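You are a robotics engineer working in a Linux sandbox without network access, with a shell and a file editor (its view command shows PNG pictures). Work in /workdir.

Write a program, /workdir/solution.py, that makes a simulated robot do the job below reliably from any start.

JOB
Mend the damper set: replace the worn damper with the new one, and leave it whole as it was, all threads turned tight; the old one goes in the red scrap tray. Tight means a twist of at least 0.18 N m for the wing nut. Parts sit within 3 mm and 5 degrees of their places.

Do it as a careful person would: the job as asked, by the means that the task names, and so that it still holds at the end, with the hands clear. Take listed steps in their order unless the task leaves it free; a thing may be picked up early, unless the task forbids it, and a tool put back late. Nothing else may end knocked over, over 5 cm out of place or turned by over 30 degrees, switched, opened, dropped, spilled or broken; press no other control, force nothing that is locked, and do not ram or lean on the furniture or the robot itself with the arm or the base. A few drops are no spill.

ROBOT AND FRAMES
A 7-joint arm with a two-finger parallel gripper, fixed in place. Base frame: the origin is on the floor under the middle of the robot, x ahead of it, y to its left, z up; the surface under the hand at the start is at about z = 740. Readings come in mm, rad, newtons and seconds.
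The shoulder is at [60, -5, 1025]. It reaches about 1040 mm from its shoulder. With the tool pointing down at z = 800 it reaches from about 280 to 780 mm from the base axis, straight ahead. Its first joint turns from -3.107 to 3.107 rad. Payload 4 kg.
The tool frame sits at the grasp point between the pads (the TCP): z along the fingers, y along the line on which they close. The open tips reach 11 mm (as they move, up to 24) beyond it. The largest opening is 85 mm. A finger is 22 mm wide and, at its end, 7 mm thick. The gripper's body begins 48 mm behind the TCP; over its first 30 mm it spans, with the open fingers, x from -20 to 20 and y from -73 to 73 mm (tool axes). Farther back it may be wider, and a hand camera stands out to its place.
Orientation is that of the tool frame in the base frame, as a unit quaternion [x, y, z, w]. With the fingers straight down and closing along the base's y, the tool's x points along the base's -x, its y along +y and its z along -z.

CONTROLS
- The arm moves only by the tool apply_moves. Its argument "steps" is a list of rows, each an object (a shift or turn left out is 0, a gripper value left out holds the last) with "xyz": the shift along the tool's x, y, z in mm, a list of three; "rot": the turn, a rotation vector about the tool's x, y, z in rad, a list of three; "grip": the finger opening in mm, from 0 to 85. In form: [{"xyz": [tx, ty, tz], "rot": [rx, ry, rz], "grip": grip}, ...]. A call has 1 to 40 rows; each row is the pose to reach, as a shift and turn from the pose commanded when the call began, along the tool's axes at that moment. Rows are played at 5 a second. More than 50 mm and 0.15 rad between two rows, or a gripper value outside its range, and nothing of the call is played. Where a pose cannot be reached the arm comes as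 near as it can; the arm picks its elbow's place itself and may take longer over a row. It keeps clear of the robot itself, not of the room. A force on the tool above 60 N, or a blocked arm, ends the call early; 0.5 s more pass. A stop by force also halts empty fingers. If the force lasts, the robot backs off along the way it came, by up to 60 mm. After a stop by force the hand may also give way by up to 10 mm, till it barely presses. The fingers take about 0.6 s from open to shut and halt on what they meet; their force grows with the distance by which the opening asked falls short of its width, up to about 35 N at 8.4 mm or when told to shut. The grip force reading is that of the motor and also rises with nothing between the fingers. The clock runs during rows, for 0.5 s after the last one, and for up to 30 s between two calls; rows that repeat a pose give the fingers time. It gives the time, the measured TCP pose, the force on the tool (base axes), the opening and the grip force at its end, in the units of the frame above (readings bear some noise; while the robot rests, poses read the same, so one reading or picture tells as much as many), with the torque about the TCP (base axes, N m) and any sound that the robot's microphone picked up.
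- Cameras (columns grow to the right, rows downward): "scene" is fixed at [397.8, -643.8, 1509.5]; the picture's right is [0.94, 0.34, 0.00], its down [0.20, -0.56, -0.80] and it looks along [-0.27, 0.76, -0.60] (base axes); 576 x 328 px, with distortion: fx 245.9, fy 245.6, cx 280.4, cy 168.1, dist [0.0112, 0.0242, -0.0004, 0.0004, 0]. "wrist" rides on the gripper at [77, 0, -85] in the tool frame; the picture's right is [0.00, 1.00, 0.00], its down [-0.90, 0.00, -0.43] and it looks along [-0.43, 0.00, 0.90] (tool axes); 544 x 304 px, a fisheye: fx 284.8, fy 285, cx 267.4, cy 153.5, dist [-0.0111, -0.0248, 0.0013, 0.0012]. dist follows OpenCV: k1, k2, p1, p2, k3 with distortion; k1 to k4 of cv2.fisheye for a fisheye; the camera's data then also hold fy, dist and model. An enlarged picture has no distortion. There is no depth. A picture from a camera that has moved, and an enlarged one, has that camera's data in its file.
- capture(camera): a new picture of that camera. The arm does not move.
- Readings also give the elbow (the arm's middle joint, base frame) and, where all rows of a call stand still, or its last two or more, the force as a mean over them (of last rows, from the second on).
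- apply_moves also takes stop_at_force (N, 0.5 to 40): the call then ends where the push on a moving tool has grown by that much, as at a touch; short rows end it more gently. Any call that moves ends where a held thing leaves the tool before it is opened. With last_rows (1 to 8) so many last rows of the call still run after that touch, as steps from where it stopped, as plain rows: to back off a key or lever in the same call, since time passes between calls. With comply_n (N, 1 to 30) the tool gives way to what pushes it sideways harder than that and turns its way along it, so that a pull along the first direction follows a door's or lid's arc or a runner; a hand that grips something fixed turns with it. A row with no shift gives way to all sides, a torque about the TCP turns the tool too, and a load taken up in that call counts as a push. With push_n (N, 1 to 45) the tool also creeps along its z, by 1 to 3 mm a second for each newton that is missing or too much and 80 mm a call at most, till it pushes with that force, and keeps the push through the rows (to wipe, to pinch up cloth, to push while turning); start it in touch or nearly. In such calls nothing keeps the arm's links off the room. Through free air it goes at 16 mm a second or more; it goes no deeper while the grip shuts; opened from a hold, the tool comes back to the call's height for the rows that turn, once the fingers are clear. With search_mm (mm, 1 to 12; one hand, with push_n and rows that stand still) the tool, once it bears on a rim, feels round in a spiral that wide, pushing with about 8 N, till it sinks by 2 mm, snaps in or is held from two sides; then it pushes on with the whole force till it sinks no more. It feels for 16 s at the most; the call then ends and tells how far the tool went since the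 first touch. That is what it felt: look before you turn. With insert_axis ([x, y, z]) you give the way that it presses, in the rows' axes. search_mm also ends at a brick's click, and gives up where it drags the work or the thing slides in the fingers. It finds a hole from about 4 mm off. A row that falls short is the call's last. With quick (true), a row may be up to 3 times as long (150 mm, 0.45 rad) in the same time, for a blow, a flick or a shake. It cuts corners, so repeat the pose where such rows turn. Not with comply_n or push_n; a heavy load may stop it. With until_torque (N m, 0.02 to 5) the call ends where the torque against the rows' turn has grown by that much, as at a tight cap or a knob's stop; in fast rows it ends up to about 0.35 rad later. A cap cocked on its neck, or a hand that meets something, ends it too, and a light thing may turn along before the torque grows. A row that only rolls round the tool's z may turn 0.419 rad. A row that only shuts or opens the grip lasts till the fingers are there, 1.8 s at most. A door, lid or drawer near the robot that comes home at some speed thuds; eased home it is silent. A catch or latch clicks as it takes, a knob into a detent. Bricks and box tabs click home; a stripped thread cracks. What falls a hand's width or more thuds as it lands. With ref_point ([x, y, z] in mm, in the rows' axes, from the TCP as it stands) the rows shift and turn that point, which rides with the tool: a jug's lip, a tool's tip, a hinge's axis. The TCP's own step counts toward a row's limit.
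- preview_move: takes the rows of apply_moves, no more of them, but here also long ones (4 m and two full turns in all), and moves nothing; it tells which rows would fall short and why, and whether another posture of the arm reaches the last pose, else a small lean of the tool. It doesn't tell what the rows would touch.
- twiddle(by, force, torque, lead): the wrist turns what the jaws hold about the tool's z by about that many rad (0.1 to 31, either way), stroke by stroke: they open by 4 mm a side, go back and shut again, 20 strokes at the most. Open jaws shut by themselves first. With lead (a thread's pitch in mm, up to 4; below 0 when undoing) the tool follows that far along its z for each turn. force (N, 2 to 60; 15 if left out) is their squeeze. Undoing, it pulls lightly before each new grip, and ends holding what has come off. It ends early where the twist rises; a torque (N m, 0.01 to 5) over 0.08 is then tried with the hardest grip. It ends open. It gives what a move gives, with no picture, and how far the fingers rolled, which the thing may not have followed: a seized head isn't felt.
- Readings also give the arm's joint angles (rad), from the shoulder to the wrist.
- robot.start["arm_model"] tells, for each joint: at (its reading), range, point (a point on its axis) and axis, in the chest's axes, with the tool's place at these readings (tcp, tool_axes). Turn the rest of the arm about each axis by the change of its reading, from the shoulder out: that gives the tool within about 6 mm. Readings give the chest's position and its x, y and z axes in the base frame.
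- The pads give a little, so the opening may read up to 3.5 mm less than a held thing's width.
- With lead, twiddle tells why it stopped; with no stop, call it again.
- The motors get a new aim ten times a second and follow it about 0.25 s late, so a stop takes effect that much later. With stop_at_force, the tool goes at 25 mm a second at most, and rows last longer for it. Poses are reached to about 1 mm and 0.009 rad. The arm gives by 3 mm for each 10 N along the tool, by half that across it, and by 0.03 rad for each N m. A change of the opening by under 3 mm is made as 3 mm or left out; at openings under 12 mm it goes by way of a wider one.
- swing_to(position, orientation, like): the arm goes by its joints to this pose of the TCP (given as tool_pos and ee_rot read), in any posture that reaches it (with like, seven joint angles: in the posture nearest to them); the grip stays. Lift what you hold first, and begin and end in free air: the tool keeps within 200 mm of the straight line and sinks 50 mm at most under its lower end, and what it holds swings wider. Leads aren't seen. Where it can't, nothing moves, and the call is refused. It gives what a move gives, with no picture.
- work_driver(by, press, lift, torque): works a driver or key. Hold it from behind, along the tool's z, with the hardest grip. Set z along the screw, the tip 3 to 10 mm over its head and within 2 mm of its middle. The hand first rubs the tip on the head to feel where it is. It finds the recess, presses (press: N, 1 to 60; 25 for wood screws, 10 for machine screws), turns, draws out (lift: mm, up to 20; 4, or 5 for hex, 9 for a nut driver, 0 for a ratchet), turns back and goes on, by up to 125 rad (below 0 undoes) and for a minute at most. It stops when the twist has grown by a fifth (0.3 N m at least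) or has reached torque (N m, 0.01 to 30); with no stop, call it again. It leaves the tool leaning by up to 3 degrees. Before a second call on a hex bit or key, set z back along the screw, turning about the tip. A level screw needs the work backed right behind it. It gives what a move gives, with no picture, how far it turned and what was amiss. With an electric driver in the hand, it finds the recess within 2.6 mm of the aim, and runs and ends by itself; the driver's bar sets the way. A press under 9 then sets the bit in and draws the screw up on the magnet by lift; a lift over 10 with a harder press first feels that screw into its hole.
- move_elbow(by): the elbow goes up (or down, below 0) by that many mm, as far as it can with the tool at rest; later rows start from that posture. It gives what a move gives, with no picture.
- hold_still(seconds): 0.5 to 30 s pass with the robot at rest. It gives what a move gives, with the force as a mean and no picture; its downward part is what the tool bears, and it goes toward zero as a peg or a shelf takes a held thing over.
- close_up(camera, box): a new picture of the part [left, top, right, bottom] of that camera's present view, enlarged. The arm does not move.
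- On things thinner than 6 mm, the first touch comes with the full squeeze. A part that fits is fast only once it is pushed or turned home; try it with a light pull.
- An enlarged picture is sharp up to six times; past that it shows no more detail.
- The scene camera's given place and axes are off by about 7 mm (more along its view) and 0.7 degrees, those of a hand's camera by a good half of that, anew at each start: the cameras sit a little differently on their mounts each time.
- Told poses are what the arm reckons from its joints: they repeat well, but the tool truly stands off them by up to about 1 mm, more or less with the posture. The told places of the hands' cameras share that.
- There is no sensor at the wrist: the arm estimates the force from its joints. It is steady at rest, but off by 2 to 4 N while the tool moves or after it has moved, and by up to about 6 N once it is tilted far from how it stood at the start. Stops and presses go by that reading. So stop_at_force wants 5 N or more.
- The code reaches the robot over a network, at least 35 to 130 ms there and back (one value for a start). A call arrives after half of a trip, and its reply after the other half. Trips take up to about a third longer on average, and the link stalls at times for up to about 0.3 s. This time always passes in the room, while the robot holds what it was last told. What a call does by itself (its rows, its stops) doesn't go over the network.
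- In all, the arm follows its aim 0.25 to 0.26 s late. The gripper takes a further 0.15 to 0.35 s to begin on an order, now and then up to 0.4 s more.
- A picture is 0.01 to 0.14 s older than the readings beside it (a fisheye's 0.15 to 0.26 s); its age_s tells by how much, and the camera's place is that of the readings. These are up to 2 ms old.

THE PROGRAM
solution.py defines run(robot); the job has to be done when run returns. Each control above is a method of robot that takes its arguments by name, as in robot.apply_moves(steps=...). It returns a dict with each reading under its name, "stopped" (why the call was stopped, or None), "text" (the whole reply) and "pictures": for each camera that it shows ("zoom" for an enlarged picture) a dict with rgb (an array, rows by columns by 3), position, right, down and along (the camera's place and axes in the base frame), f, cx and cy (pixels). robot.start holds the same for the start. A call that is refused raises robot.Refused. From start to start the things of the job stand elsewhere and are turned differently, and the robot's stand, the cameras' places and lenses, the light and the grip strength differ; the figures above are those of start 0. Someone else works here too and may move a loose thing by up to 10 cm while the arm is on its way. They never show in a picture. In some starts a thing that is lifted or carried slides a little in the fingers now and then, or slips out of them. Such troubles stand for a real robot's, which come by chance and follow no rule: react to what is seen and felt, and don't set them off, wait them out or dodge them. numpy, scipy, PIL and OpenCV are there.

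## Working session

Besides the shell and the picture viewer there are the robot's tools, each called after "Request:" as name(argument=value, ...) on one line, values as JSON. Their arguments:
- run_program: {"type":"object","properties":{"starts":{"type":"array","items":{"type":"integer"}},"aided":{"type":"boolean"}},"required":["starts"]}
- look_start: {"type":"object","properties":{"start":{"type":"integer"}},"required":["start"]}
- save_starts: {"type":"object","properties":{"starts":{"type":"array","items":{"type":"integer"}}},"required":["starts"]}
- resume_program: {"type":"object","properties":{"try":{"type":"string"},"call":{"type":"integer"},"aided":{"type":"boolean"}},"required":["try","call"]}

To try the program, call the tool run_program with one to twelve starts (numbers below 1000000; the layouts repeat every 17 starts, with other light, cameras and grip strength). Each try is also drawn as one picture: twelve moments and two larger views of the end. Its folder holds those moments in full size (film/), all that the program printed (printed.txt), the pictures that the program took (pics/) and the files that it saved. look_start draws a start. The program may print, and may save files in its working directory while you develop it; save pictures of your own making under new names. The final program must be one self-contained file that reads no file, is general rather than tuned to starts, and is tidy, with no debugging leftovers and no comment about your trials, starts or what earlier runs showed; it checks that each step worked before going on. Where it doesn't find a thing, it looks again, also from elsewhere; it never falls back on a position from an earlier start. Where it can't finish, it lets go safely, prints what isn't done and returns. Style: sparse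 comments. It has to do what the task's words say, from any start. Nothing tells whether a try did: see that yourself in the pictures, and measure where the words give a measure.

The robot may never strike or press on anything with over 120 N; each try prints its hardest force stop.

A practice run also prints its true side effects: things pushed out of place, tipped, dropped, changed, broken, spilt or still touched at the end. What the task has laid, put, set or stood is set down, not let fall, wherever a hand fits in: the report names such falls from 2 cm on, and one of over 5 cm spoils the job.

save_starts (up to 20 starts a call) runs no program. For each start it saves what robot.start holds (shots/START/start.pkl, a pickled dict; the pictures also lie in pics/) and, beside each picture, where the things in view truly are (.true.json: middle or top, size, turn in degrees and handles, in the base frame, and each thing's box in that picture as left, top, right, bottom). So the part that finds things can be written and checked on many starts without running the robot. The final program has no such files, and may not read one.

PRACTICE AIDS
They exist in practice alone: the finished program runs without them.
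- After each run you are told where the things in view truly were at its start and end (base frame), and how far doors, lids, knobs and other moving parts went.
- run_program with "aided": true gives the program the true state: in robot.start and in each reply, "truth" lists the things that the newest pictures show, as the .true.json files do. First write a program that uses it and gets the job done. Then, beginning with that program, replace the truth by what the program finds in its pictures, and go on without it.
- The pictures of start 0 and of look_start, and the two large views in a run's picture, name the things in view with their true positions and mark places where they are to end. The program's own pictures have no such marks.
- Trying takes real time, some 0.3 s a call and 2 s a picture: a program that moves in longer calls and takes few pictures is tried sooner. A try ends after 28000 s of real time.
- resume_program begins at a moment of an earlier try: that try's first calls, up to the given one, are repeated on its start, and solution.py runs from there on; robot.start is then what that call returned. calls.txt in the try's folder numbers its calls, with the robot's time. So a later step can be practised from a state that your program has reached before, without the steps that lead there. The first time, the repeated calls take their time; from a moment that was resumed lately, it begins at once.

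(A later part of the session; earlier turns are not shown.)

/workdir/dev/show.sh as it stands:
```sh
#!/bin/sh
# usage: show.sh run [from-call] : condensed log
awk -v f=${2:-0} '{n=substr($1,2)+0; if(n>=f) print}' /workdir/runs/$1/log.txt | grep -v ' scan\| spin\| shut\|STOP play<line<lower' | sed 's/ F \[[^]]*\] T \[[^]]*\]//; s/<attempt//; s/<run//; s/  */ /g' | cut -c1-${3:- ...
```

```bash
cd /workdir; cat src/g_parts.py src/j_job.py
```

```text
# ---------------------------------------------------------------- the loose parts

PLAY = 12.0  # how much wider than a part the fingers open
NUT_GRIP = 26.0
ASKEW = lattice([-6, 0, 6], [-0.14, 0, 0.14], [-0.22, -0.11, 0, 0.11, 0.22])


def pinch_grasp(pose, point, axis, width, approach, depth, askew=(0, 0, 0), floor=TABLE):
    """The tool pose, clear of the floor, that pinches a part; askew is a shift, a lean and a turn of the fingers."""
    R = pose[1] @ np.array([np.cross(axis, approach), axis, approach]).T @ turn(vec(askew[1], 0, askew[2]))
    grasp = put(pose, point) + R @ vec(askew[0], 0, depth - tip_reach(width)), R
    hand = np.vstack([hand_points(round(width)), hand_points(round(width + PLAY))])
    return raised(grasp, max(0, floor + 1.4 - put(grasp, hand[hand[:, 2] > 0])[:, 2].min()))


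def end_grasp(pose, angle, flip=-1, depth=9):
    """Takes a damper by its ends; at angle 0 from over its head, below 0 from the wire's side."""
    return pinch_grasp(pose, np.zeros(3), flip * EX, 54, vec(0, -np.sin(angle), -np.cos(angle)), depth)


def nut_grasp(pose, flip=0.0):
    """Takes a nut by its hub, with the pads along its wings."""
    return pose[0] + NUT_GRIP * EZ, pointing(heading(pose[1][:, 0]) + flip)


def wing_grasp(pose, side):
    """Takes a nut that lies on its wing tips across them, leaning so that it can be stood up."""
    return pinch_grasp(pose, 13.4 * EZ, EX, 31.6, unit(vec(0, -side, -0.1)), 5)


def rail_grasp(pose, side=1):
    """Takes the rail off its middle, so that the camera has one of the holes in view."""
    return put(pose, vec(0, 38 * side, 26)), pointing(heading(side * pose[1][:, 1]))


def rolling_grasp(pose, roll):
    """Takes a rail that lies rolled over, leaning toward its top."""
    R = turn((0.3 * np.sign(roll) - roll) * EY)
    return pinch_grasp(pose, vec(0, -38, 8), R[:, 0], 17, -R[:, 2], 5)


class Part:
    """A loose part. Each kind lists its pinches as (cost, point, closing axis, width), the ways up in which it can be
    laid down as (cost, axes), and its stages: the ways up in which it then lies, from the last one back, each with the
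    grasp that follows."""

    angles, depths, leans, overlap, caution = np.arange(-1.12, 1.13, 0.07), (9, 5), (0,), 1.5, 0.0
    near, clearance, length, courses, headings, stages = vec(-190, 0, 0), 50, 0, (0,), 32, ()
    slimmest = np.inf  # fingers that stay this far apart hold the part, though not as was meant

    def __init__(self):
        self.first = None  # where it was first seen
        self.pose = None   # where it was last seen or left
        self.grip = None   # its pose in the tool's frame while it is held
        self.spot = None   # the free place chosen for it
        self.shunned = []  # places where it could not be turned over
        self.astray = False

    @property
    def upright(self):
        return self.pose[1][2, 2] > 0.99

    def bite(self, grasp, point, axis, width):
        """How much more of the pads than it needs a pinch has on the part; below 0 it will not hold."""
        x, _, z = put(chain(inverse(grasp), self.pose), point + np.outer([width / 2, -width / 2], axis)).T
        return tip_reach(width) - z.max() - self.overlap if grasp[1][2, 2] < -0.42 and abs(x.mean()) < 9.5 else -1.0

    def lets_in(self, grasp, opening):
        """Whether the open fingers come down round the part without touching it."""
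        points = put(chain(inverse(grasp), self.pose), self.shape.points)
        return all(fingers(round(opening)).gap(points - dz * grasp[1][2]).min() > 0.5 for dz in (0, 8, 16))

    def grasps(self, askews):
        """The ways to pinch the part as it lies, as (cost, grasp, width); it is cheap to bring it nearer to its use."""
        up, lowest = self.pose[1][2], put(self.pose, self.shape.points)[:, 2].min()
        floor = lowest if lowest > TABLE + 2.5 else TABLE
        for cost, point, axis, width in self.pinches:
            down = unit(axis * (axis @ up) - up)
            for angle, flip, depth in lattice(self.angles, [1, -1], self.depths) if abs(axis @ up) < 0.7 else ():
                for askew in askews:
                    grasp = pinch_grasp(self.pose, point, flip * axis, width, turn(angle * axis) @ down, depth, askew, floor)
                    bite = self.bite(grasp, point, axis, width)
                    if bite > 0:
                        grip = chain(inverse(grasp), self.pose)
                        effort = grasp[1][2, 2] - 0.05 * bite + self.caution * max(2 - bite, 0) + norm(askew * [0.04, 2, 2])
                        yield cost + effort + self.ways_up(grip, width, 3)[0][0], grasp, width

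    def ways_up(self, grip, width, drop):
        """The rests that the hand allows, the best first, as (cost, axes, how high the part hangs when the hand is down)."""
        as_held = pointing(0) @ grip[1]
        rests = self.rests + [(8, turn((PI / 2 - heading(as_held[:, 1])) * EZ) @ as_held)]
        ups = np.array([axes[2] for _, axes in rests]).T
        local = np.vstack([hand_points(round(width)), hand_points(round(width) + 8)])
        hand = put(inverse(grip), local) @ ups - 0.045 * (tip_reach(width) - local[:, 2:])
        hangs = ((self.shape.corners @ ups).min(0) - hand.min(0)).clip(0)
        costs = [cost for cost, _ in rests] + 0.2 * hangs + grip[1][2] @ ups
        return [(costs[i], rests[i][1], hangs[i]) for i in np.argsort(costs) if hangs[i] < drop or i == len(self.rests)]

    def ways_round(self, spot):
        return [(spot[0], turn(2 * PI * k / self.headings * EZ) @ spot[1]) for k in range(self.headings)]

    def rested(self, pose):
        """The pose, and those on the table that the part may have fallen into from there."""
        place, yaws = vec(*put(pose, self.shape.middle)[:2], TABLE), heading(pose[1][:, 0]) + np.arange(16) * PI / 8
        return [pose] + [resting(self.shape, turn(yaw * EZ) @ axes, place) for axes, _ in self.stages for yaw in yaws]

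    def orient(self, pose, shots):
        return pose


class Damper(Part):
    name, shape, width, opening = "worn damper", DAMPER, 54.0, 66.0
    pinches = [(0, np.zeros(3), EX, 54.0), *((1.5, vec(x, 0, -3.1), EZ, 28.0) for x in (-12, 0, 12)),
               *((1.5, vec(x, 0, 2), EY, 11.4) for x in (-17, 17))]
    rests = [(cost, lying(pitch)) for cost, pitch in ((0, 0), (0, 0.71), (0, PI), (0.3, 0.35), (0.5, 2.8), (0.5, 3.5), (0.8, 3.65))]


class NewDamper(Damper):
    """It has to lie with its wire on top before it can be taken from over its head."""

    name, near, clearance = "new damper", vec(-230, -100, 0), 90
    rests = [(cost, lying(pitch)) for cost, pitch in ((0, PI), (0.2, 2.8), (0.4, 2.5), (0.5, 3.5), (0.8, 3.65), (3, 0.71), (5, 0))]
    stages = (lying(PI), partial(end_grasp, angle=-0.55)), (lying(0.71), partial(end_grasp, angle=PI, flip=1))

    def ready_grasps(self):
        grasps = (end_grasp(self.pose, angle, -1, depth) for angle, depth in lattice(np.arange(-0.5, -0.75, -0.05), self.depths))
        return [grasp for grasp in grasps if self.bite(grasp, *self.pinches[0][1:]) > 0]


class Nut(Part):
    name, shape, width, opening = "wing nut", NUT, 14.0, 44.0
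    leans, overlap, caution, slimmest = (0, -0.17, 0.17, -0.34, 0.34), -0.5, 1.0, 8.0
    pinches = [(0, 13.4 * EZ, EX, 31.6), (0.3, 5 * EZ, EY, 14.0), (6, 9 * EZ, EZ, 17.9),
               *((1, vec(x, 0, 13.4), EY, 3.1) for x in (-19, 19))]
    rests = [(0, np.eye(3)), *((3 * tilt, turn(tilt * vec(np.cos(a), np.sin(a), 0)))
                               for tilt, a in lattice([0.25, 0.5], np.arange(8) * PI / 4)),
             *((4, turn(tilt * EX)) for tilt in (-2.12, 2.12)),
             *((5.5, turn(tilt * EX) @ turn(roll * EZ)) for tilt, roll in lattice([-PI / 2, PI / 2], [-0.34, 0.34]))]
    stages = (np.eye(3), nut_grasp), *((turn(2.12 * side * EX), partial(wing_grasp, side=side)) for side in (1, -1))

    def ready_grasps(self):
        return [nut_grasp(self.pose, flip) for flip in (0, PI) if self.upright]


class Rail(Part):
    """It is rolled a face at a time, by a grasp that leans one way and is laid down leaning the other."""

    name, shape, width, opening, side = "rail", RAIL, 18.0, 40.0, 1
    angles, depths, leans, overlap, length, headings = np.arange(-0.45, 0.5, 0.15), (5, -1), (0, -0.3, 0.3), -4.5, 240, 2
    pinches = [(abs(abs(y) - 38) / 50, vec(0, y, 8), axis, width)
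               for y in (-70, -38, 0, 38, 70) for axis, width in ((EX, 17.8), (EZ, 16.0))]
    rests = [(1.5 * roll + (roll > 0.7) + (roll > 2.2), turn(way * roll * EY))
             for roll, way in lattice([0, 0.3, 0.4, 0.5, 0.6, PI / 2, 1.8, 1.9, 2.0, 2.08, 2.16, PI], [-1, 1])]
    courses = 0, 0.5, -0.5, 1, -1, PI / 2
    stages = (np.eye(3), rail_grasp), *((turn(lies * EY), partial(rolling_grasp, roll=roll))
                                        for lies, roll in ((PI / 2, PI / 2), (-PI / 2, -PI / 2), (PI, PI), (0.55, PI / 2)))

    def ready_grasps(self):
        return [rail_grasp(self.pose, side) for side in (self.side, -self.side) if self.upright]

    def orient(self, pose, shots):
        """Its edges look the same upside down and end for end; the felt and its last pose tell which it is."""
        points = np.vstack([lattice([-5, 0, 5], np.arange(-80, 81, 8), [0]), lattice([-8, 8], np.arange(-80, 81, 8), [1.5])])

        def felt(guess):
            seen = [(shot, put(guess, points[~RAIL.hides(put(inverse(guess), shot.eye), points)])) for shot in shots]
            return sum((shot.colour("felt", spots[shot.sees(spots)]) - 0.3).sum() for shot, spots in seen)

        pose = max(pose, swivel(pose, 10.05 * EZ, PI * EY), key=felt)
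        return swivel(pose, 0 * EZ, PI * EZ) if pose[1][:, 1] @ self.pose[1][:, 1] < 0 else pose


# ---------------------------------------------------------------- wing nuts

TIGHT = 0.45  # N m; well over the twist asked for, since the reading is rough


class NutWork(Handling):
    def stud(self, i, height=STUD_TOP):
        return chain(self.frame, (vec(0, (2 * i - 1) * STUD_Y, height), np.eye(3)))

    def see_nut(self, i):
        """The pose of the nut on a stud, or None where there is none."""
        seat = self.stud(i, RAIL_TOP)
        shots = self.look_round(seat[0] + 8 * EZ, 24, 170)
        guesses = [(seat[0] + lift * EZ, turn(yaw * EZ)) for lift, yaw in lattice([0, 4], np.arange(12) * PI / 12)]
        pose, score = best_fit(shots, NUT, guesses, (1, 1, 2.5, 0.01, 0.01, 0.15), 3)
        return pose if score > 0.45 else None

    def reach_nut(self, nut, seat, twist):
        """Brings the open fingers round a nut on its stud, with the hand as near to that twist as may be."""
        self.note(nut, seat)
        nut.astray = True
        grasps = [nut_grasp(seat, flip) for flip in (0, PI)]
        self.reach_for(nut, min(grasps, key=lambda grasp: abs(self.arm.model.twist(grasp) - twist)), nut.opening)

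    def is_threaded(self):
        """Tries the nut in the fingers with a light pull."""
        arm, before = self.arm, self.arm.pose[0][2]
        home = arm.aim
        arm.line(raised(home, before - home[0][2] + 3), 1.5)
        fast = arm.pose[0][2] - before < 1.5
        if fast:
            arm.line(home)
        return fast

    def beside(self, i):
        """A place next to a stud, so that a nut need not be carried over the strings."""
        stud = put(inverse(self.bench), self.stud(i)[0])
        place = put(self.bench, vec(-50, 1.5 * stud[1], STUD_TOP + NUT_GRIP + 10))
        return place, pointing(heading(place - self.arm.model.shoulder) + PI / 2)

    def unscrew(self, nut):
        """Turns a nut up in half turns till it comes away; the fingers are open round it."""
        arm = self.arm
        for _ in range(24):
            width = self.close_on(nut, nut.width)
            angle = PI / 2 - arm.model.twist(arm.aim)
            arm.spin(angle, THREAD_PITCH * angle / (2 * PI))
            if not self.is_threaded():
                nut.pose = chain(arm.pose, (NUT_GRIP * EZ, pointing(0)))
                return self.hold(nut, width)
            arm.grip(nut.opening)
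            arm.spin(-PI)
        raise Trouble("a wing nut does not come off")

    def nut_off(self, i):
        nut, seat = self.nuts[i], self.see_nut(i)
        nut.near = put(inverse(self.bench), self.beside(i)[0]) * EY - 190 * EX
        if seat:
            nut.pose = seat
            nut.spot = self.free_spot(nut)
            self.reach_nut(nut, seat, -1.0)
            self.unscrew(nut)
            self.arm.rise(12)
            self.arm.go(self.beside(i))
            self.put_down(nut)
        elif not nut.pose:
            raise Trouble("a wing nut cannot be made out")
        elif nut.astray:
            with suppress(Trouble):  # it may be easier to get at once the rail has been moved
                self.attempt(self.park, nut, tries=3)

    def start_nut(self, i):
        """Sets the held nut on its stud and gives it its first half turn."""
        arm, nut, stud = self.arm, self.nuts[i], self.stud(i)
        R = pointing(arm.model.bearing(stud) + PI / 2)
        aside = stud[0] + NUT_GRIP * EZ - 20 * R[:, 0], R
        arm.go(arm.lifted(aside, aside[0][2] + 10))
        shot = arm.snap(np.vstack([put(arm.pose, arm.load), square(stud[0], 10)]))
        if not self.look_in_hand(nut, shot) or norm(nut.grip[1][:2, 2]) > 0.07 or norm(nut.grip[0][:2]) > 1.5:
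            raise Trouble("a wing nut has shifted in the fingers")
        stud, score = fit([shot], STUD, stud, (1.5, 1.5, 0.2, 0.003, 0.003, 0.003), (3, 2, 1, 0.6, 0.4),
                          [(NUT, chain(arm.pose, nut.grip))])
        if score < 0.35:
            raise Trouble("a stud cannot be made out")
        goal = stud[0] - R @ nut.grip[0], R
        arm.line(raised(goal, 4), 5.0)
        arm.settle(raised(goal, 4), 0.2)
        arm.lower(raised(goal, -3), 1.0)
        arm.aim = vec(*goal[0][:2], arm.pose[0][2] - 0.5), R
        arm.spin(-PI, -THREAD_PITCH / 2, 0.3, until_torque=TIGHT)
        if not self.is_threaded():
            arm.rise(12)
            raise Trouble("a wing nut does not catch its thread")
        self.let_go(nut, nut.opening)
        arm.rise(1.5)

    def screw_down(self, nut):
        """Turns a started nut down in half turns till it is tight; the fingers are open round it."""
        arm = self.arm
        for _ in range(20):
            if arm.model.twist(arm.aim) < -0.8:
                arm.spin(PI)
            self.close_on(nut, nut.width)
            angle = -PI / 2 - arm.model.twist(arm.aim)
            arm.spin(angle, THREAD_PITCH * angle / (2 * PI), 0.3, until_torque=TIGHT)
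            seated = arm.stopped
            if seated:
                arm.spin(-0.16, step=0.08)
            twist = arm.torque[2]
            arm.grip(nut.opening)
            if seated and twist - arm.torque[2] > TIGHT:
                return
        raise Trouble("a wing nut does not come tight")

    def nut_on(self, i):
        arm, nut = self.arm, self.nuts[i]
        seat = nut.astray and self.see_nut(i)
        if seat:
            self.reach_nut(nut, seat, 1.0)
        else:
            self.fetch(nut)
            arm.go(self.beside(i))
            self.start_nut(i)
        self.screw_down(nut)
        arm.rise(20)
        seat = self.see_nut(i)
        if not seat or seat[0][2] > self.stud(i, RAIL_TOP)[0][2] + 2:
            raise Trouble("a wing nut is not down on the rail")
        self.note(nut, seat)


# ---------------------------------------------------------------- the job

class Job(NutWork):
    def prepare(self):
        self.find_set()
        self.slot = self.worn_slot(self.calibrate())
        self.before = self.survey()
        self.draw_plan(self.before)
        self.rail.side = 1 if (self.frame[0] - self.arm.model.shoulder) @ self.frame[1][:, 1] > 0 else -1

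    def worn_slot(self, shots):
        """The worn damper's head is paler and redder than the others."""
        looks = []
        for slot in SLOTS:
            seen = []
            for shot in shots:
                points = put(slot, lattice([-18, -14, 14, 18], [-3, 0, 3], [10]))
                points = put(self.frame, points[~self.model[0].hides(put(inverse(self.frame), shot.eye), points, -0.5)])
                seen += list(lookup(shot.logs, shot.project(points[shot.sees(points)])) @ [2, 0, 1])
            looks.append(np.median(seen))
        if np.diff(np.sort(looks))[-1] < 0.3:
            raise Trouble("no damper looks worn")
        return int(np.argmax(looks))

    def ready_damper(self):
        """Lays the new damper ready before the set is opened, and keeps the room that the hand will need."""
        hand = put(self.lay_ready(self.new), hand_points(round(self.new.opening)))
        self.reserved = hand[hand[:, 2] < TABLE + 90]

    def rail_seated(self):
        seat = raised(self.frame, RAIL_SEAT)
        shots = self.inspect(self.rail, seat)
        pose, score = best_fit(shots, RAIL, [seat], (1.5, 1.5, 2, 0.02, 0.03, 0.02), 4)
        pose = self.rail.orient(pose, shots)
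        return score > 0.5 and norm(put(pose, RAIL.corners) - put(seat, RAIL.corners)).max() < 3

    def rail_off(self):
        rail = self.rail
        if self.rail_on or rail.astray and self.rail_seated():
            self.note(rail, raised(self.frame, RAIL_SEAT))
            rail.spot = self.free_spot(rail)
            self.take(rail, rail.ready_grasps()[0])
            self.rail_on = False
            self.arm.rise(32, 4.0)
            self.put_down(rail)
        elif rail.astray:
            self.park(rail)

    def see_in_slot(self):
        """The pose of the damper in the worn one's slot, or None where only wood and strings show there."""
        seat = chain(self.frame, SLOTS[self.slot])
        shots = self.look_round(seat[0] + 5 * EZ, 50, 170)
        pose, score = best_fit(shots, DAMPER, [raised(seat, z) for z in range(0, 31, 6)], (2, 2, 4, 0.05, 0.05, 0.05), 4,
                               [self.model])
        head = put(pose, lattice(np.arange(-24, 25, 4), [-3, 0, 3], [6]))
        return pose if score > 0.5 and np.mean([shot.colour("gold", head) for shot in shots]) < 0.17 else None

    def clear_of_strings(self, tool):
        tips = put(chain(inverse(self.frame), tool), hand_points(54))
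        return raised(tool, max(0, STRING_TOP + 1 - tips[:, 2].min()))

    def draw_out(self, part, pose):
        self.note(part, pose)
        self.take(part, self.clear_of_strings(end_grasp(pose, -0.6, depth=5)))
        self.arm.rise(74, 5.0)

    def in_tray(self, pose):
        return (abs(put(chain(inverse(self.tray), pose), DAMPER.corners)) < [64, 74, 60]).all()

    def worn_out(self):
        worn = self.worn
        self.slots = tuple(i for i in self.slots if i != self.slot)
        shot, pose = self.find_tray(), self.see_in_slot()
        if pose:
            self.draw_out(worn, pose)
        elif not worn.pose:
            raise Trouble("the worn damper cannot be made out")
        else:
            shots = self.find(worn)
            try:
                self.pick_up(worn, shots)
            except Trouble:
                if self.holding or not self.in_tray(worn.pose):
                    raise
        if self.holding:
            self.lay(worn, raised(self.tray, TRAY_FLOOR), [shot])
        if self.find_tray().colour("red", put(worn.pose, DAMPER.body[:100])).mean() > 0.6 or not self.in_tray(worn.pose):
            worn.astray = True
            self.find(worn)
            if not self.in_tray(worn.pose):
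                raise Trouble("the worn damper is not in the tray")

    def aim_at(self, part, seat, height, points):
        """Brings the held part over its seat in the set, by a picture that shows both. Returns the seat."""
        arm = self.arm
        shot = arm.snap(put(self.frame, points))
        if not self.look_in_hand(part, shot):
            raise Trouble(f"the {part.name} cannot be made out in the fingers")
        frame, score = fit([shot], *self.model, (1.5, 1.5, 0.5, 0.002, 0.002, 0.008), (2.5, 1.5, 1, 0.7, 0.5),
                           [(part.shape, chain(arm.pose, part.grip))])
        if score < 0.3:
            raise Trouble("the set is not where it was")
        seat = chain(frame, seat)
        goal = chain(raised(seat, height), inverse(part.grip))
        arm.line(arm.lifted(goal, arm.aim[0][2]), 5.0)
        arm.line(goal, 5.0)
        arm.settle(goal)
        return seat

    def insert(self):
        """Feeds the held damper's wire into its bushing and lets go."""
        arm, new, slot = self.arm, self.new, SLOTS[self.slot]
        self.look_in_hand(new)
        arm.go(chain(raised(chain(self.frame, slot), 76), inverse(new.grip)))
        for x, y in ((0, 0), (0, 0), (0, 2.5), (0, -2.5), (2, 0), (-2, 0)):
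            seat = self.aim_at(new, (slot[0] + [x, y, 0], slot[1]), 36, put(slot, lattice([-40, 40], [-14, 0], [-30, 88])))
            if arm.lower(self.clear_of_strings(chain(seat, inverse(new.grip))), 1.5) < 10:
                self.let_go(new, new.opening)
                return arm.rise(40)
            arm.rise(45)
        raise Trouble("the new damper's wire does not find its bushing")

    def seated(self, pose):
        p, R = chain(inverse(chain(self.frame, SLOTS[self.slot])), pose)
        return norm(p) < 2.5 and norm(rotvec(R)) < 0.075

    def new_in(self):
        new = self.new
        pose = new.astray and self.see_in_slot()
        if not (pose and self.seated(pose)):
            if pose:
                self.draw_out(new, pose)
            else:
                self.fetch(new)
            self.reserved = self.reserved[:0]
            self.insert()
            pose = self.see_in_slot()
            if not (pose and self.seated(pose)):
                raise Trouble("the new damper does not sit in its place")
        new.pose, self.slots = None, tuple(range(len(SLOTS)))

    def rail_back(self):
        arm, rail, seat = self.arm, self.rail, (RAIL_SEAT * EZ, np.eye(3))
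        if not (rail.astray and self.rail_seated()):
            self.fetch(rail)
            self.look_in_hand(rail)
            arm.go(chain(raised(chain(self.frame, seat), 30), inverse(rail.grip)))
            for _ in range(2):
                place = self.aim_at(rail, seat, 22, lattice([-70, 70], [-125, 125], [100]))
            if arm.lower(chain(raised(place, -2), inverse(rail.grip)), 1.5) > 9:
                raise Trouble("the rail does not go over its studs")
            self.let_go(rail, rail.opening)
            arm.rise(35)
            if not self.rail_seated():
                raise Trouble("the rail does not sit in its place")
        rail.pose, self.rail_on = None, True


def run(robot):
    job = Job(robot)
    steps = [("finding the damper set", job.prepare), ("laying the new damper ready", job.ready_damper),
             ("taking off the first wing nut", job.nut_off, 0), ("taking off the second wing nut", job.nut_off, 1),
             ("taking off the rail", job.rail_off), ("putting the worn damper in the tray", job.worn_out),
             ("putting in the new damper", job.new_in), ("putting back the rail", job.rail_back),
             ("tightening the first wing nut", job.nut_on, 0), ("tightening the second wing nut", job.nut_on, 1)]
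    for done, (_, step, *args) in enumerate(steps):
        try:
            job.attempt(step, *args)
        except Trouble as trouble:
            print(f"Stopped, since {trouble}. Not done: {', '.join(name for name, *_ in steps[done:])}.")
            break
    else:
        print("The damper set is mended.")
    job.withdraw()
```

```bash
cd /workdir; ls; ls dev; cat dev/dbg.py; cat dev/e12.py; cat dev/rs.sh dev/sum.sh; ls -d */ | head -30
```

```text
build.sh
dev
pics
runs
shots
solution.py
src
src_027
src_047
src_mid
start0
summ.py
D.pkl
D2.pkl
base.py
dampers.pkl
dbg.py
drop.py
ds.py
e1.py
e10.py
e11.py
e12.py
e2.py
e3.py
e4.py
e5.py
e6.py
e7.py
e8.py
e9.py
ed.py
f_arm_old.py
lib.py
loc.py
loc2.py
locv.py
m2.py
m3.py
measure.py
mont.py
room.py
rs.sh
show.sh
slips.py
sum.sh
t1.py
t2.py
t3.py
t_36.py
t_rail.py
t_room.py
t_shove.py
t_spot.py
t_spot2.py
tri.py
v.py


import pickle, json, time, os, sys, traceback, io
np.set_printoptions(suppress=True,precision=2,linewidth=200)
_n=[0]; _log=open('log.txt','w'); _t=[0]; _cnt=[0]; LIMIT=[2600]; _last_truth=[None]; _job=[None]; HOOKS=[]
def log(*a):
    print(f'[{_cnt[0]} {_t[0]:.0f}s]',*a,file=_log); _log.flush()
def caller(k=2,n=3):
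    f=sys._getframe(k); names=[]
    while f and len(names)<n:
        if not f.f_code.co_name.startswith(('<','_')): names.append(f.f_code.co_name)
        f=f.f_back
    return '<'.join(names)
_CACHED=('tone','logs','paint','green','lit')
def keep(shot,name):
    _n[0]+=1
    d=dict(shot.__dict__); [d.pop(k,None) for k in _CACHED]; d['mount']=shot.mount.copy(); shot.no=_n[0]
    pickle.dump(d,open(f'{_n[0]:03d}_{name}.pkl','wb'))
    return shot
def state(arm,tag):
    log(tag,'p',arm.pose[0],'err',arm.pose[0]-arm.aim[0],np.degrees(rotvec(arm.pose[1]@arm.aim[1].T)),'F',arm.force,'T',arm.torque,'g',arm.opening,'q',arm.joints,(arm.stopped or '')[:150])
def ps(P): return f'{P[0].round(1)} up{P[1][2].round(2)} hd{np.degrees(heading(P[1][:,0])):.0f}' if P else 'None'
_fits=[]
def _wrap(obj,name,after):
    get=(lambda: obj[name]) if isinstance(obj,dict) else (lambda: getattr(obj,name))
    f=get()
    def _w(*a,**k):
        r=f(*a,**k); after(r,*a,**k); return r
    _w.__name__=name
    obj.__setitem__(name,_w) if isinstance(obj,dict) else setattr(obj,name,_w)
def _shape_name(s): return next((k for k in('DAMPER','NUT','RAIL','STUD','TRAY') if globals()[k] is s),'SET')
def _fit(r,shots,shape,pose,*a,**k):
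    c=caller(2)
    if c.startswith('best_fit'): return
    _fitlog(r,shots,shape,c,pose)
def _fitlog(r,shots,shape,c,pose=None):
    log('  fit',c,_shape_name(shape),[getattr(s,'no',0) for s in shots],round(float(r[1]),2),ps(r[0]),*(('d',(r[0][0]-pose[0]).round(1),np.degrees(rotvec(r[0][1]@pose[1].T)).round(1)) if pose else ()))
    _fits.append((_cnt[0],c,_shape_name(shape),[(getattr(s,'no',0),s.tool) for s in shots],r)); pickle.dump(_fits,open('fits.pickle','wb'))
_wrap(globals(),'fit',_fit)
_wrap(globals(),'best_fit',lambda r,shots,shape,*a,**k:_fitlog(r,shots,shape,'best:'+caller(2)))
_wrap(globals(),'scan',lambda r,shot,*a,**k:log('  scan',caller(2),getattr(shot,'no',0),[(round(float(s),2),p[0][:2].round()) for s,p in r]))
_wrap(globals(),'likely_poses',lambda r,shape,sense,c,*a,**k:log('  likely',c.round(),round(float(r[1]),2),ps(r[0][0])))
_wrap(Arm,'snap',lambda r,*a,**k:keep(r,caller(2).split('<')[0]))
_wrap(Arm,'lower',lambda r,arm,*a,**k:state(arm,f'lower {caller(2)} left {r:.1f}'))
_wrap(Arm,'swing',lambda r,arm,*a,**k:state(arm,f'SWING {caller(2)}'))
_wrap(Arm,'spin',lambda r,arm,*a,**k:state(arm,f'spin {a[0]:.2f} {r:.2f}'))
_wrap(Arm,'grip',lambda r,arm,*a,**k:a[0]==0 and state(arm,'shut'))
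_wrap(Arm,'go',lambda r,arm,*a,**k:(abs(arm.joints[2])>.7 or norm(arm.pose[0]-arm.aim[0])>1.5) and state(arm,'go '+caller(2)))
_wrap(Bench,'free_spot',lambda r,b,part,*a,**k:log('spot',part.name,r[0].round(),put(inverse(b.bench),r[0]).round(),round(wrap(heading(r[1][:,0])-b.ahead),1)))
_wrap(Bench,'looks_bare',lambda r,b,part,spot:r or log('NOT BARE',spot[0].round()))
_wrap(Handling,'let_go',lambda r,b,part,*a,**k:log('let go',part.name,ps(part.pose)))
_wrap(Handling,'find',lambda r,b,part:(log('found',part.name,ps(part.pose)),truth_log(b,'',(part.name,'damper '+part.name))))
_wrap(Handling,'locate',lambda r,b,part:log('LOCATED',part.name,ps(r and r[0])))
_wrap(Handling,'way_to_lay',lambda r,b,part,*a:log('way',part.name,ps(r),'tool z',chain(r,inverse(part.grip))[1][:,2].round(2)))
_wrap(Handling,'hold',lambda r,b,part,w:log('hold',caller(2),part.name,w,'tool z',b.arm.pose[1][:,2].round(2)))
_wrap(Job,'rail_seated',lambda r,b:log('rail seated',r))
_wrap(Job,'seated',lambda r,b,pose:log('seated',r,*(x.round(3) for x in (lambda q:(q[0],rotvec(q[1])))(chain(inverse(chain(b.frame,SLOTS[b.slot])),pose)))))
_read=Arm.read
def _r(self,reply):
    _read(self,reply); _t[0]=reply['t']
    if reply.get('sound') or 'ound' in reply.get('text','') and 'round' not in reply.get('text',''): log('SOUND',reply.get('sound'),reply['text'][-300:])
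    if reply['stopped'] and 'push on the tool' not in reply['stopped']: log('STOP',caller(2),reply['stopped'][:200])
Arm.read=_r
_ti=Trouble.__init__
def _tinit(self,*a): _ti(self,*a); log('TROUBLE',caller(2,4),*a)
Trouble.__init__=_tinit
class Counted:
    def __init__(s,r): s.__dict__['r']=r
    def __getattr__(s,k):
        v=getattr(s.r,k)
        if k in('start','Refused'): return v
        def f(**kw):
            if _cnt[0]>LIMIT[0]: raise RuntimeError('too many calls')
            for h in HOOKS: h(k,kw)
            try: r=v(**kw)
            except s.r.Refused as e:
                log('REFUSED',k,str(e)[:160]); raise
            _cnt[0]+=1
            if r.get('truth') and r.get('pictures'): _last_truth[0]=r['truth']
            return r
        return f
class _P(pickle.Pickler):
    def persistent_id(s,o):
        if isinstance(o,type) and globals().get(o.__name__) is o and o.__module__==Shape.__module__: return o.__name__
        if isinstance(o,Shape) and _shape_name(o)!='SET': return _shape_name(o)
        if isinstance(o,Counted): return 'robot'
Shot.__getstate__=lambda s:{k:v for k,v in s.__dict__.items() if k not in _CACHED or caller(1,1)!='save'}
def save(job,tag):
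    _P(open(f'state_{tag}_{_cnt[0]}.pickle','wb')).dump(job); log('SAVED',tag)
def restore(robot,f):
    class U(pickle.Unpickler):
        def persistent_load(s,n): return robot if n=='robot' else globals()[n]
    job=U(open(f,'rb')).load()
    _cnt[0]=int(f.split('_')[-1].split('.')[0]); _job[0]=job
    return job
def truth_log(job,tag,names):
    for t in _last_truth[0] or []:
        if t['name'] in names: log('  TRUE',tag,t['name'],t.get('centre'),t.get('yaw'),t.get('tilt'))
_wrap(Job,'see_in_slot',lambda r,j:truth_log(j,'slot',('new damper','worn damper')))
_wrap(Arm,'grip',lambda r,arm,*a,**k:caller(2).startswith('screw_down') and log('  opened',arm.torque[2]))
_att=Handling.attempt
STEP=[None]
def _attempt(self,step,*a,**k):
    _job[0]=self; top=not k
    if top: STEP[0]=step.__name__+''.join(map(str,a))
    log('STEP',step.__name__,[getattr(x,'name',x) for x in a]); r=_att(self,step,*a,**k)
    if top: save(self,STEP[0])
    return r
Handling.attempt=_attempt
_run=run
def run(robot): _run(Counted(robot))
_wrap(Shot,'colour',lambda r,s,name,p:caller(2).startswith(('worn_out','see_in_slot')) and log('  colour',name,round(float(r.mean()),2)))

_wrap(Handling,'best_shove',lambda r,b,part,*a:log('SHOVE',part.name,r[0],r[1] and (ps(r[1][0]),r[1][1][0]-r[1][0][0])))
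def upgrade(job):
    job.arm.barred=getattr(job.arm,"barred",[])
    job.parts=(*job.nuts,job.rail,job.new,job.worn)
    for p in job.parts: p.spot=(p.spot,job.bench[1]) if isinstance(p.spot,np.ndarray) else p.spot
    for p in job.parts: p.shunned=getattr(p,"shunned",[])
    for p in job.parts:
        if not hasattr(p,'first'): p.first=next((q for s,q in job.marks if s is p.shape),None)
    if hasattr(job,'marks'):
        job.rail.first=raised(job.frame,RAIL_SEAT) if not job.rail_on else None
        job.worn.first=chain(job.frame,SLOTS[job.slot]) if job.worn.pose else None
        for i,n in enumerate(job.nuts): n.first=n.pose and job.stud(i,RAIL_TOP)
    return job
def rejoin(robot,f,cnt):
    job=upgrade(restore(Counted(robot),f)); st=dict(robot.start); st.setdefault('stopped',None)
    job.arm.read(st); job.arm.aim=job.arm.pose; _cnt[0]=cnt; return job


import glob, random
CASES=[('048_start41',706,1169.1,568)]
for d in glob.glob('/workdir/runs/048_start4[02-7]'):
    c=int(glob.glob(d+'/state_new_in*')[0].split('_')[-1].split('.')[0])
    CASES.append((d.split('/')[-1],c,float(open(d+'/calls.txt').read().split('\n')[c-1].split()[1]),c))
def run(robot):
    R,cnt,_,c=min(CASES,key=lambda x:abs(x[2]-robot.start['t']))
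    job=rejoin(robot,f'/workdir/runs/{R}/state_new_in_{c}.pickle',cnt); arm=job.arm; LIMIT[0]=9000
    part=job.rail; part.astray=c!=cnt; rnd=random.Random(time.time())
    for k in range(5):
        c0=_cnt[0]
        try: job.attempt(job.fetch,part,tries=7)
        except Trouble as e: print('FAILED',k,e); break
        print(k,_cnt[0]-c0,end=' | '); log('LOOP',k,_cnt[0]-c0)
        if k==4: break
        for _ in range(200):
            p=put(job.bench,vec(rnd.uniform(-230,-170),rnd.uniform(-200,100),rnd.uniform(90,120)))
            yaw=job.ahead+PI/2+rnd.uniform(-.4,.4)
            g=(p,turn(rnd.choice([-1,1])*rnd.uniform(.85,1.1)*turn(yaw*EZ)[:,0])@pointing(yaw))
            if arm.model.ease(g)>.2 and arm.shortfall(g,10)<0 and all(norm(q[0][:2]-p[:2])>70 for s,q in job.others(part)): break
        try:
            arm.go(g); job.let_go(part,arm.held+20); arm.rise(30)
        except Trouble: job.free_hand()
    with suppress(Trouble): job.attempt(job.rail_back)
    job.withdraw()
#!/bin/sh
/workdir/dev/show.sh $1 ${2:-0} 200 | grep 'LOOP\|TROUBLE\|found\|hold take\|way \|SHOVE\|spot [a-z]* \|LOCATED.*None\|BARE' | grep -v 'TROUBLE attempt' | sed 's/take<[a-z_<]*//; s/ [0-9]*s\]/]/' | cut -c1-110
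#!/bin/sh
# usage: sum.sh NNN : troubles and tightening per run
for d in /workdir/runs/$1_start*; do echo "== $(basename $d) $(tail -1 $d/log.txt | cut -c1-40)"; grep 'TROUBLE\|SOUND\|left the' $d/log.txt | sed 's/; the commanded.*//; s/stopped in //' | cut -c1-150 | head -${2:-8};  grep -A1 'spin -0.16' $d/log.txt | grep -o 'T \[[^]]*\]\|opened.*' | awk '{printf "%s ",$NF}'; grep 'TRUE slot new' $d/log.txt | tail -1 | cut -d' ' -f8-; done
dev/
pics/
runs/
shots/
src/
src_027/
src_047/
src_mid/
start0/
```

```bash
cd /workdir; ls runs | tail -20; grep -n 'TROUBLE\|SWING\|way rail\|hold take\|spot rail\|found rail\|left the' runs/052_start46/log.txt | cut -c1-260 | tail -40; cat dev/lib.py dev/t_spot2.py; cat dev/slips.py
```

```text
040_start36
041_start35
042_start37
043_start36
044_start35
045_start36
046_start20
047_start32
048_start40
048_start41
048_start42
048_start43
048_start44
048_start45
048_start46
048_start47
049_start41
050_start41
051_start43
052_start46
3:[553 869s] found rail [ 445.9 -192.   740.5] up[ 0. -0.  1.] hd-44
8:[564 886s] hold take<fetch<attempt rail 18.0 tool z [-0. -0. -1.]
18:[616 966s] found rail [ 426.1 -158.2  750.7] up[ 0.99 -0.   -0.11] hd154
21:[647 1025s] spot rail [ 127. -426.  740.] [-240. -420.    0.] 0.5
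25:[657 1041s] hold take<pick_up<lay_ready rail 15.9 tool z [-0.1  -0.44 -0.89]
28:[660 1043s] way rail [ 117.7 -423.2  748.9] up[1. 0. 0.] hd164 tool z [ 0.12  0.42 -0.9 ]
35:[682 1080s] found rail [ 117.8 -423.8  749.3] up[ 1.   -0.    0.01] hd169
40:[693 1093s] hold take<pick_up<lay_ready rail 17.1 tool z [-0.28  0.08 -0.96]
43:[696 1095s] way rail [ 121.9 -424.5  747. ] up[0.56 0.   0.83] hd164 tool z [ 0.65 -0.17 -0.74]
44:[698 1099s] STOP play<line<swing stopped in row 5: the held thing left the tool; the commanded pose is now the measured one
45:[698 1099s] TROUBLE check_hold<play<line<swing a part slipped out of the fingers
46:[698 1099s] TROUBLE attempt<run a part slipped out of the fingers
58:[741 1184s] TROUBLE find<lay_ready<fetch<attempt the rail is nowhere to be seen
59:[741 1184s] TROUBLE attempt<run the rail is nowhere to be seen
70:[789 1280s] TROUBLE find<lay_ready<fetch<attempt the rail is nowhere to be seen
71:[789 1280s] TROUBLE attempt<run the rail is nowhere to be seen
90:[866 1437s] TROUBLE find<lay_ready<fetch<attempt the rail is nowhere to be seen
91:[866 1437s] TROUBLE attempt<run the rail is nowhere to be seen
102:[910 1521s] TROUBLE find<lay_ready<fetch<attempt the rail is nowhere to be seen
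103:[910 1521s] TROUBLE attempt<run the rail is nowhere to be seen
114:[954 1606s] TROUBLE find<lay_ready<fetch<attempt the rail is nowhere to be seen
115:[954 1606s] TROUBLE attempt<run the rail is nowhere to be seen
126:[993 1687s] TROUBLE find<lay_ready<fetch<attempt the rail is nowhere to be seen
127:[993 1687s] TROUBLE attempt<run the rail is nowhere to be seen
141:[1045 1788s] TROUBLE find<lay_ready<fetch<rail_back the rail is nowhere to be seen
142:[1045 1788s] TROUBLE attempt<run the rail is nowhere to be seen
159:[1112 1919s] TROUBLE find<lay_ready<fetch<rail_back the rail is nowhere to be seen
160:[1112 1919s] TROUBLE attempt<run the rail is nowhere to be seen
178:[1184 2063s] TROUBLE find<lay_ready<fetch<rail_back the rail is nowhere to be seen
179:[1184 2063s] TROUBLE attempt<run the rail is nowhere to be seen
200:[1264 2227s] TROUBLE find<lay_ready<fetch<rail_back the rail is nowhere to be seen
201:[1264 2227s] TROUBLE attempt<run the rail is nowhere to be seen
215:[1316 2329s] TROUBLE find<lay_ready<fetch<rail_back the rail is nowhere to be seen
216:[1316 2329s] TROUBLE attempt<run the rail is nowhere to be seen
230:[1369 2423s] TROUBLE find<lay_ready<fetch<rail_back the rail is nowhere to be seen
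231:[1369 2423s] TROUBLE attempt<run the rail is nowhere to be seen
244:[1417 2514s] TROUBLE find<lay_ready<fetch<rail_back the rail is nowhere to be seen
245:[1417 2514s] TROUBLE attempt<run the rail is nowhere to be seen
import pickle,sys,glob,json,time,os
for f in sorted(glob.glob('/workdir/src/*.py')): exec(compile(open(f).read(),f,'exec'))
np.set_printoptions(suppress=True,precision=2,linewidth=160)
def load(f,mount=None):
    d=pickle.load(open(f,'rb'))
    s=Shot.__new__(Shot); s.__dict__.update(d)
    if mount is not None: s.mount=mount
    s.name=f
    if 'table' not in d: s.table=s.table_colour() if s.lens else load(sorted(glob.glob(os.path.dirname(f)+'/*_ov.pkl'))[0]).table
    return s
def loads(pattern,mount=None): return [load(f,mount) for f in sorted(glob.glob(pattern))]
def overlay(shot,items,z=1):
    im=cv2.resize(shot.rgb[...,::-1],None,fx=z,fy=z,interpolation=cv2.INTER_CUBIC)
    for shape,pose in items:
        w,l,_=visible_edges(shot,shape,pose,[i for i in items if i[0] is not shape])
        for u in shot.project(put(pose,l)): cv2.circle(im,tuple((((u+.5)*z-.5)*16).round().astype(int)),12,(255,255,0),-1,cv2.LINE_AA,4)
    return im
def montage(ims,cols,out='/workdir/pics/a.png'):
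    ims=[i if i.ndim==3 else cv2.cvtColor(i,cv2.COLOR_GRAY2BGR) for i in ims]
    h=max(i.shape[0] for i in ims); w=max(i.shape[1] for i in ims); rows=(len(ims)+cols-1)//cols
    M=np.zeros((rows*h,cols*w,3),np.uint8)
    for k,im in enumerate(ims): M[k//cols*h:k//cols*h+im.shape[0],k%cols*w:k%cols*w+im.shape[1]]=im
    cv2.imwrite(out,M)
def bgr(s): return np.ascontiguousarray(s.rgb[...,::-1])
def truth(d):
    t=json.load(open(d+'/truth.json')); return (vec(*t['S'][:3]),turn(t['S'][3]*EZ)),t['T']
def start_truth(k):
    T={t['name']:t for f in glob.glob(f'/workdir/shots/{k}/pics/*.true.json') for t in json.load(open(f))['things']}
    return T
class FakeRobot:
    def __init__(s,k): s.start=pickle.load(open(f'/workdir/shots/{k}/start.pkl','rb')); s.start.setdefault('stopped',None)
def offline(k,f):
    robot=FakeRobot(k)
    class U(pickle.Unpickler):
        def persistent_load(s,n): return robot if n=='robot' else globals()[n]
    return U(open(f,'rb')).load()
def shot(run,n): return load(glob.glob(f'/workdir/runs/{run}/{n:03d}_*.pkl')[0])
def fit_of(run,n,name=None): return [f for f in fits('/workdir/runs/'+run) if n in [x[0] for x in f[3]] and name in (None,f[2])]
def fits(d): return pickle.load(open(d+'/fits.pickle','rb'))
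exec(open('/workdir/dev/t_room.py').read().split("if __name__")[0])
Bench.looks_bare=lambda *a:True
seen=set()
for d in sorted(glob.glob('/workdir/runs/03[0-3]_start*')):
    k=int(d.split('start')[1]); f=glob.glob(d+'/state_ready_damper*')
    if not f or k%17 in seen: continue
    seen.add(k%17)
    job=upg(offline(k%17,f[0])); job.arm.barred=[]; out=[]
    L=lambda p:put(inverse(job.bench),p)[:2].round().astype(int)
    s=job.free_spot(job.new); out.append(f'{L(s[0])}{job.spot_burden(job.new,s):.1f}|')
    for i,n in enumerate(job.nuts):
        n.near=put(inverse(job.bench), job.beside(i)[0]) * EY - 190 * EX; n.pose=job.stud(i,RAIL_TOP)
        s=job.free_spot(n); out.append(f'{L(s[0])}{job.spot_burden(n,s):.1f}'); job.note(n,s)
    job.rail.pose=raised(job.frame,100); s=job.free_spot(job.rail); out.append(f'{L(s[0])}{job.spot_burden(job.rail,s):.1f}')
    print(k%17,job.front,L(job.new.pose[0]),*out)
import glob,re,numpy as np
num=lambda s:np.array([float(x) for x in s.split()])
for f in sorted(glob.glob('/workdir/runs/0[2-9]*/log.txt')):
    L=open(f).read().split('\n')
    for i,l in enumerate(L):
        if 'TROUBLE check_hold' in l and 'DROP' not in L[i-1]:
            g=next((x for x in L[i:i+6] if 'let go' in x),None)
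            if not g: continue
            m=re.search(r'let go (.*?) \[(.*?)\] up\[(.*?)\]',g)
            if not m: continue
            name=m[1]; p=num(m[2])
            fo=next((x for x in L[i:] if 'found '+name in x or 'TROUBLE check_hold' in x and x is not l),'')
            q=re.search(r'found .*? \[(.*?)\]',fo)
            print(f.split('/')[3],l.split()[0][1:],name[:9],l.split()[3][11:34],'h',round(p[2]-740),'moved',(num(q[1])-p)[:2].round() if q else None)
```

```bash
cd /workdir; sed -n 34,46p runs/052_start46/log.txt | cut -c1-260; python3 dev/slips.py; sed -n 1,20p dev/t_room.py
```

```text
[682 1080s]   fit best:glance<find<lay_ready RAIL [30, 31] 0.59 [ 117.8 -423.8  749.3] up[ 1.   -0.    0.01] hd169
[682 1080s] found rail [ 117.8 -423.8  749.3] up[ 1.   -0.    0.01] hd169
[682 1080s]   TRUE  damper rail [126.0, -426.0, 749.0] 74.0 90
[687 1086s]   fit reach_for<take<pick_up RAIL [32] 0.47 [ 118.9 -423.8  749.3] up[ 1.   -0.    0.01] hd-170 d [ 1.1 -0.1 -0. ] [ 0.2 -0.2  0.9]
[689 1089s] lower reach_for<take<pick_up left 0.0 p [ 143.8 -390.7  772.5] err [ 0.21  0.5  -0.78] [ 0.47  0.22 -0.17] F [ 0.1  0.4 -2.7] T [-0.1   0.27  0.09] g 28.5 q [-1.35  0.76 -0.24  1.84  0.54  0.84  2.03] 
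[692 1092s] shut p [ 143.6 -391.3  774. ] err [ 0.01 -0.1   0.72] [-0.04 -0.05 -0.02] F [ 0.8  0.1 -1.4] T [ 0.03  0.3  -0.07] g 17.1 q [-1.35  0.75 -0.24  1.84  0.54  0.83  2.03] 
[693 1093s] hold take<pick_up<lay_ready rail 17.1 tool z [-0.28  0.08 -0.96]
[696 1095s]   fit look_in_hand<lay<put_down RAIL [33] 0.57 [-38.2  -7.3  28. ] up[-0.95  0.01 -0.3 ] hd-91 d [-0.3  0.1  0. ] [-0.1  0.  -0.1]
[696 1095s]   fit best:look_in_hand<lay<put_down RAIL [33] 0.96 [-38.3  -6.9  25.4] up[-0.97 -0.02 -0.23] hd-85
[696 1095s] way rail [ 121.9 -424.5  747. ] up[0.56 0.   0.83] hd164 tool z [ 0.65 -0.17 -0.74]
[698 1099s] STOP play<line<swing stopped in row 5: the held thing left the tool; the commanded pose is now the measured one
[698 1099s] TROUBLE check_hold<play<line<swing a part slipped out of the fingers
[698 1099s] TROUBLE attempt<run a part slipped out of the fingers
030_start17 394 wing nut play<line<go h 52 moved [-1. -1.]
030_start17 984 new dampe play<go<lay h 36 moved [10.  7.]
031_start27 553 rail play<go<lay h 149 moved [-73.  -4.]
031_start27 1010 wing nut play<line<go h 141 moved [-2.  1.]
033_start18 528 new dampe play<line<go h 118 moved [-0.  1.]
033_start18 707 rail play<line<go h 119 moved [-15.  -4.]
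033_start25 530 new dampe play<line<go h 178 moved [ -3. -33.]
033_start25 603 new dampe play<go<insert h 198 moved [-43.  29.]
033_start29 95 new dampe play<line<go h 50 moved [-1.  1.]
033_start29 665 wing nut play<line<go h 85 moved [ 1. -1.]
037_start35 300 wing nut play<line<rise h 138 moved [-41.  86.]
037_start35 667 new dampe play<line<go h 197 moved [1. 3.]
037_start37 515 worn damp play<line<go h 37 moved [-1. -5.]
037_start38 655 new dampe play<line<go h 192 moved [-14.   6.]
046_start20 1151 wing nut play<line<go h 103 moved [ 4. 28.]
046_start20 1702 wing nut play<go<lay h 105 moved [ 43. -55.]
046_start20 1783 wing nut play<line<go h 183 moved [  5. -75.]
048_start41 142 new dampe play<go<lay h 108 moved [161.  17.]
048_start41 588 rail play<line<rise h 31 moved [-1.  0.]
048_start41 657 rail play<go<rail_back h 148 moved [-196.  -25.]
048_start41 964 rail play<line<go h 114 moved [-2. 15.]
048_start41 1610 rail play<line<go h 115 moved [ 15. -42.]
048_start45 561 rail play<line<rise h 31 moved [0. 3.]
048_start47 130 new dampe play<go<lay h 102 moved [19. -1.]
049_start41 1069 rail play<line<go h 123 moved [ 3. 13.]
050_start41 939 rail play<go<run h 151 moved None
051_start43 766 rail play<line<rise h 30 moved [-1.  1.]
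052_start46 698 rail play<line<swing h 213 moved None
exec(open('/workdir/dev/lib.py').read())
from collections import Counter
def why(self,part,pose,opening):
    ease, wrist = self.arm.model.ease(pose), put(inverse(self.bench), self.arm.model.wrist(pose))
    local = hand_points(round(opening))
    points, margin = put(pose, local), 0.8 + 0.045 * (tip_reach(opening) - local[:, 2])
    h=points[:,2]-TABLE
    return dict(ease=ease-.03, table=(h-margin+1).min(), wrist=min(570-abs(wrist[1]+100),160-wrist[0]),
      others=min([(s.gap(put(inverse(f),points))-margin-6).min() for s,f in self.others(part)]+[99]),
      bulk=(self.bulk[0].gap(put(inverse(self.frame),points))-margin).min(), tray=(TRAY.gap(put(inverse(self.tray),points))-margin).min())
def upg(job):
    job.parts=(*job.nuts,job.rail,job.new,job.worn)
    for p in job.parts: p.shunned=getattr(p,"shunned",[])
    for p in job.parts: p.first=getattr(p,'first',None)
    return job
def case(run,k,st,get,n):
    job=upg(offline(k,glob.glob(f'/workdir/runs/{run}/state_{st}*')[0])); part=get(job)
    f=[f for f in fit_of(run,n) if 'any_fit' in f[1]][-1]; job.note(part,f[4][0]); return job,part
if __name__=='__main__':
  for a in (('037_start36',2,'nut_on0',lambda j:j.nuts[1],187),('037_start37',3,'worn_out',lambda j:j.new,106)):
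```

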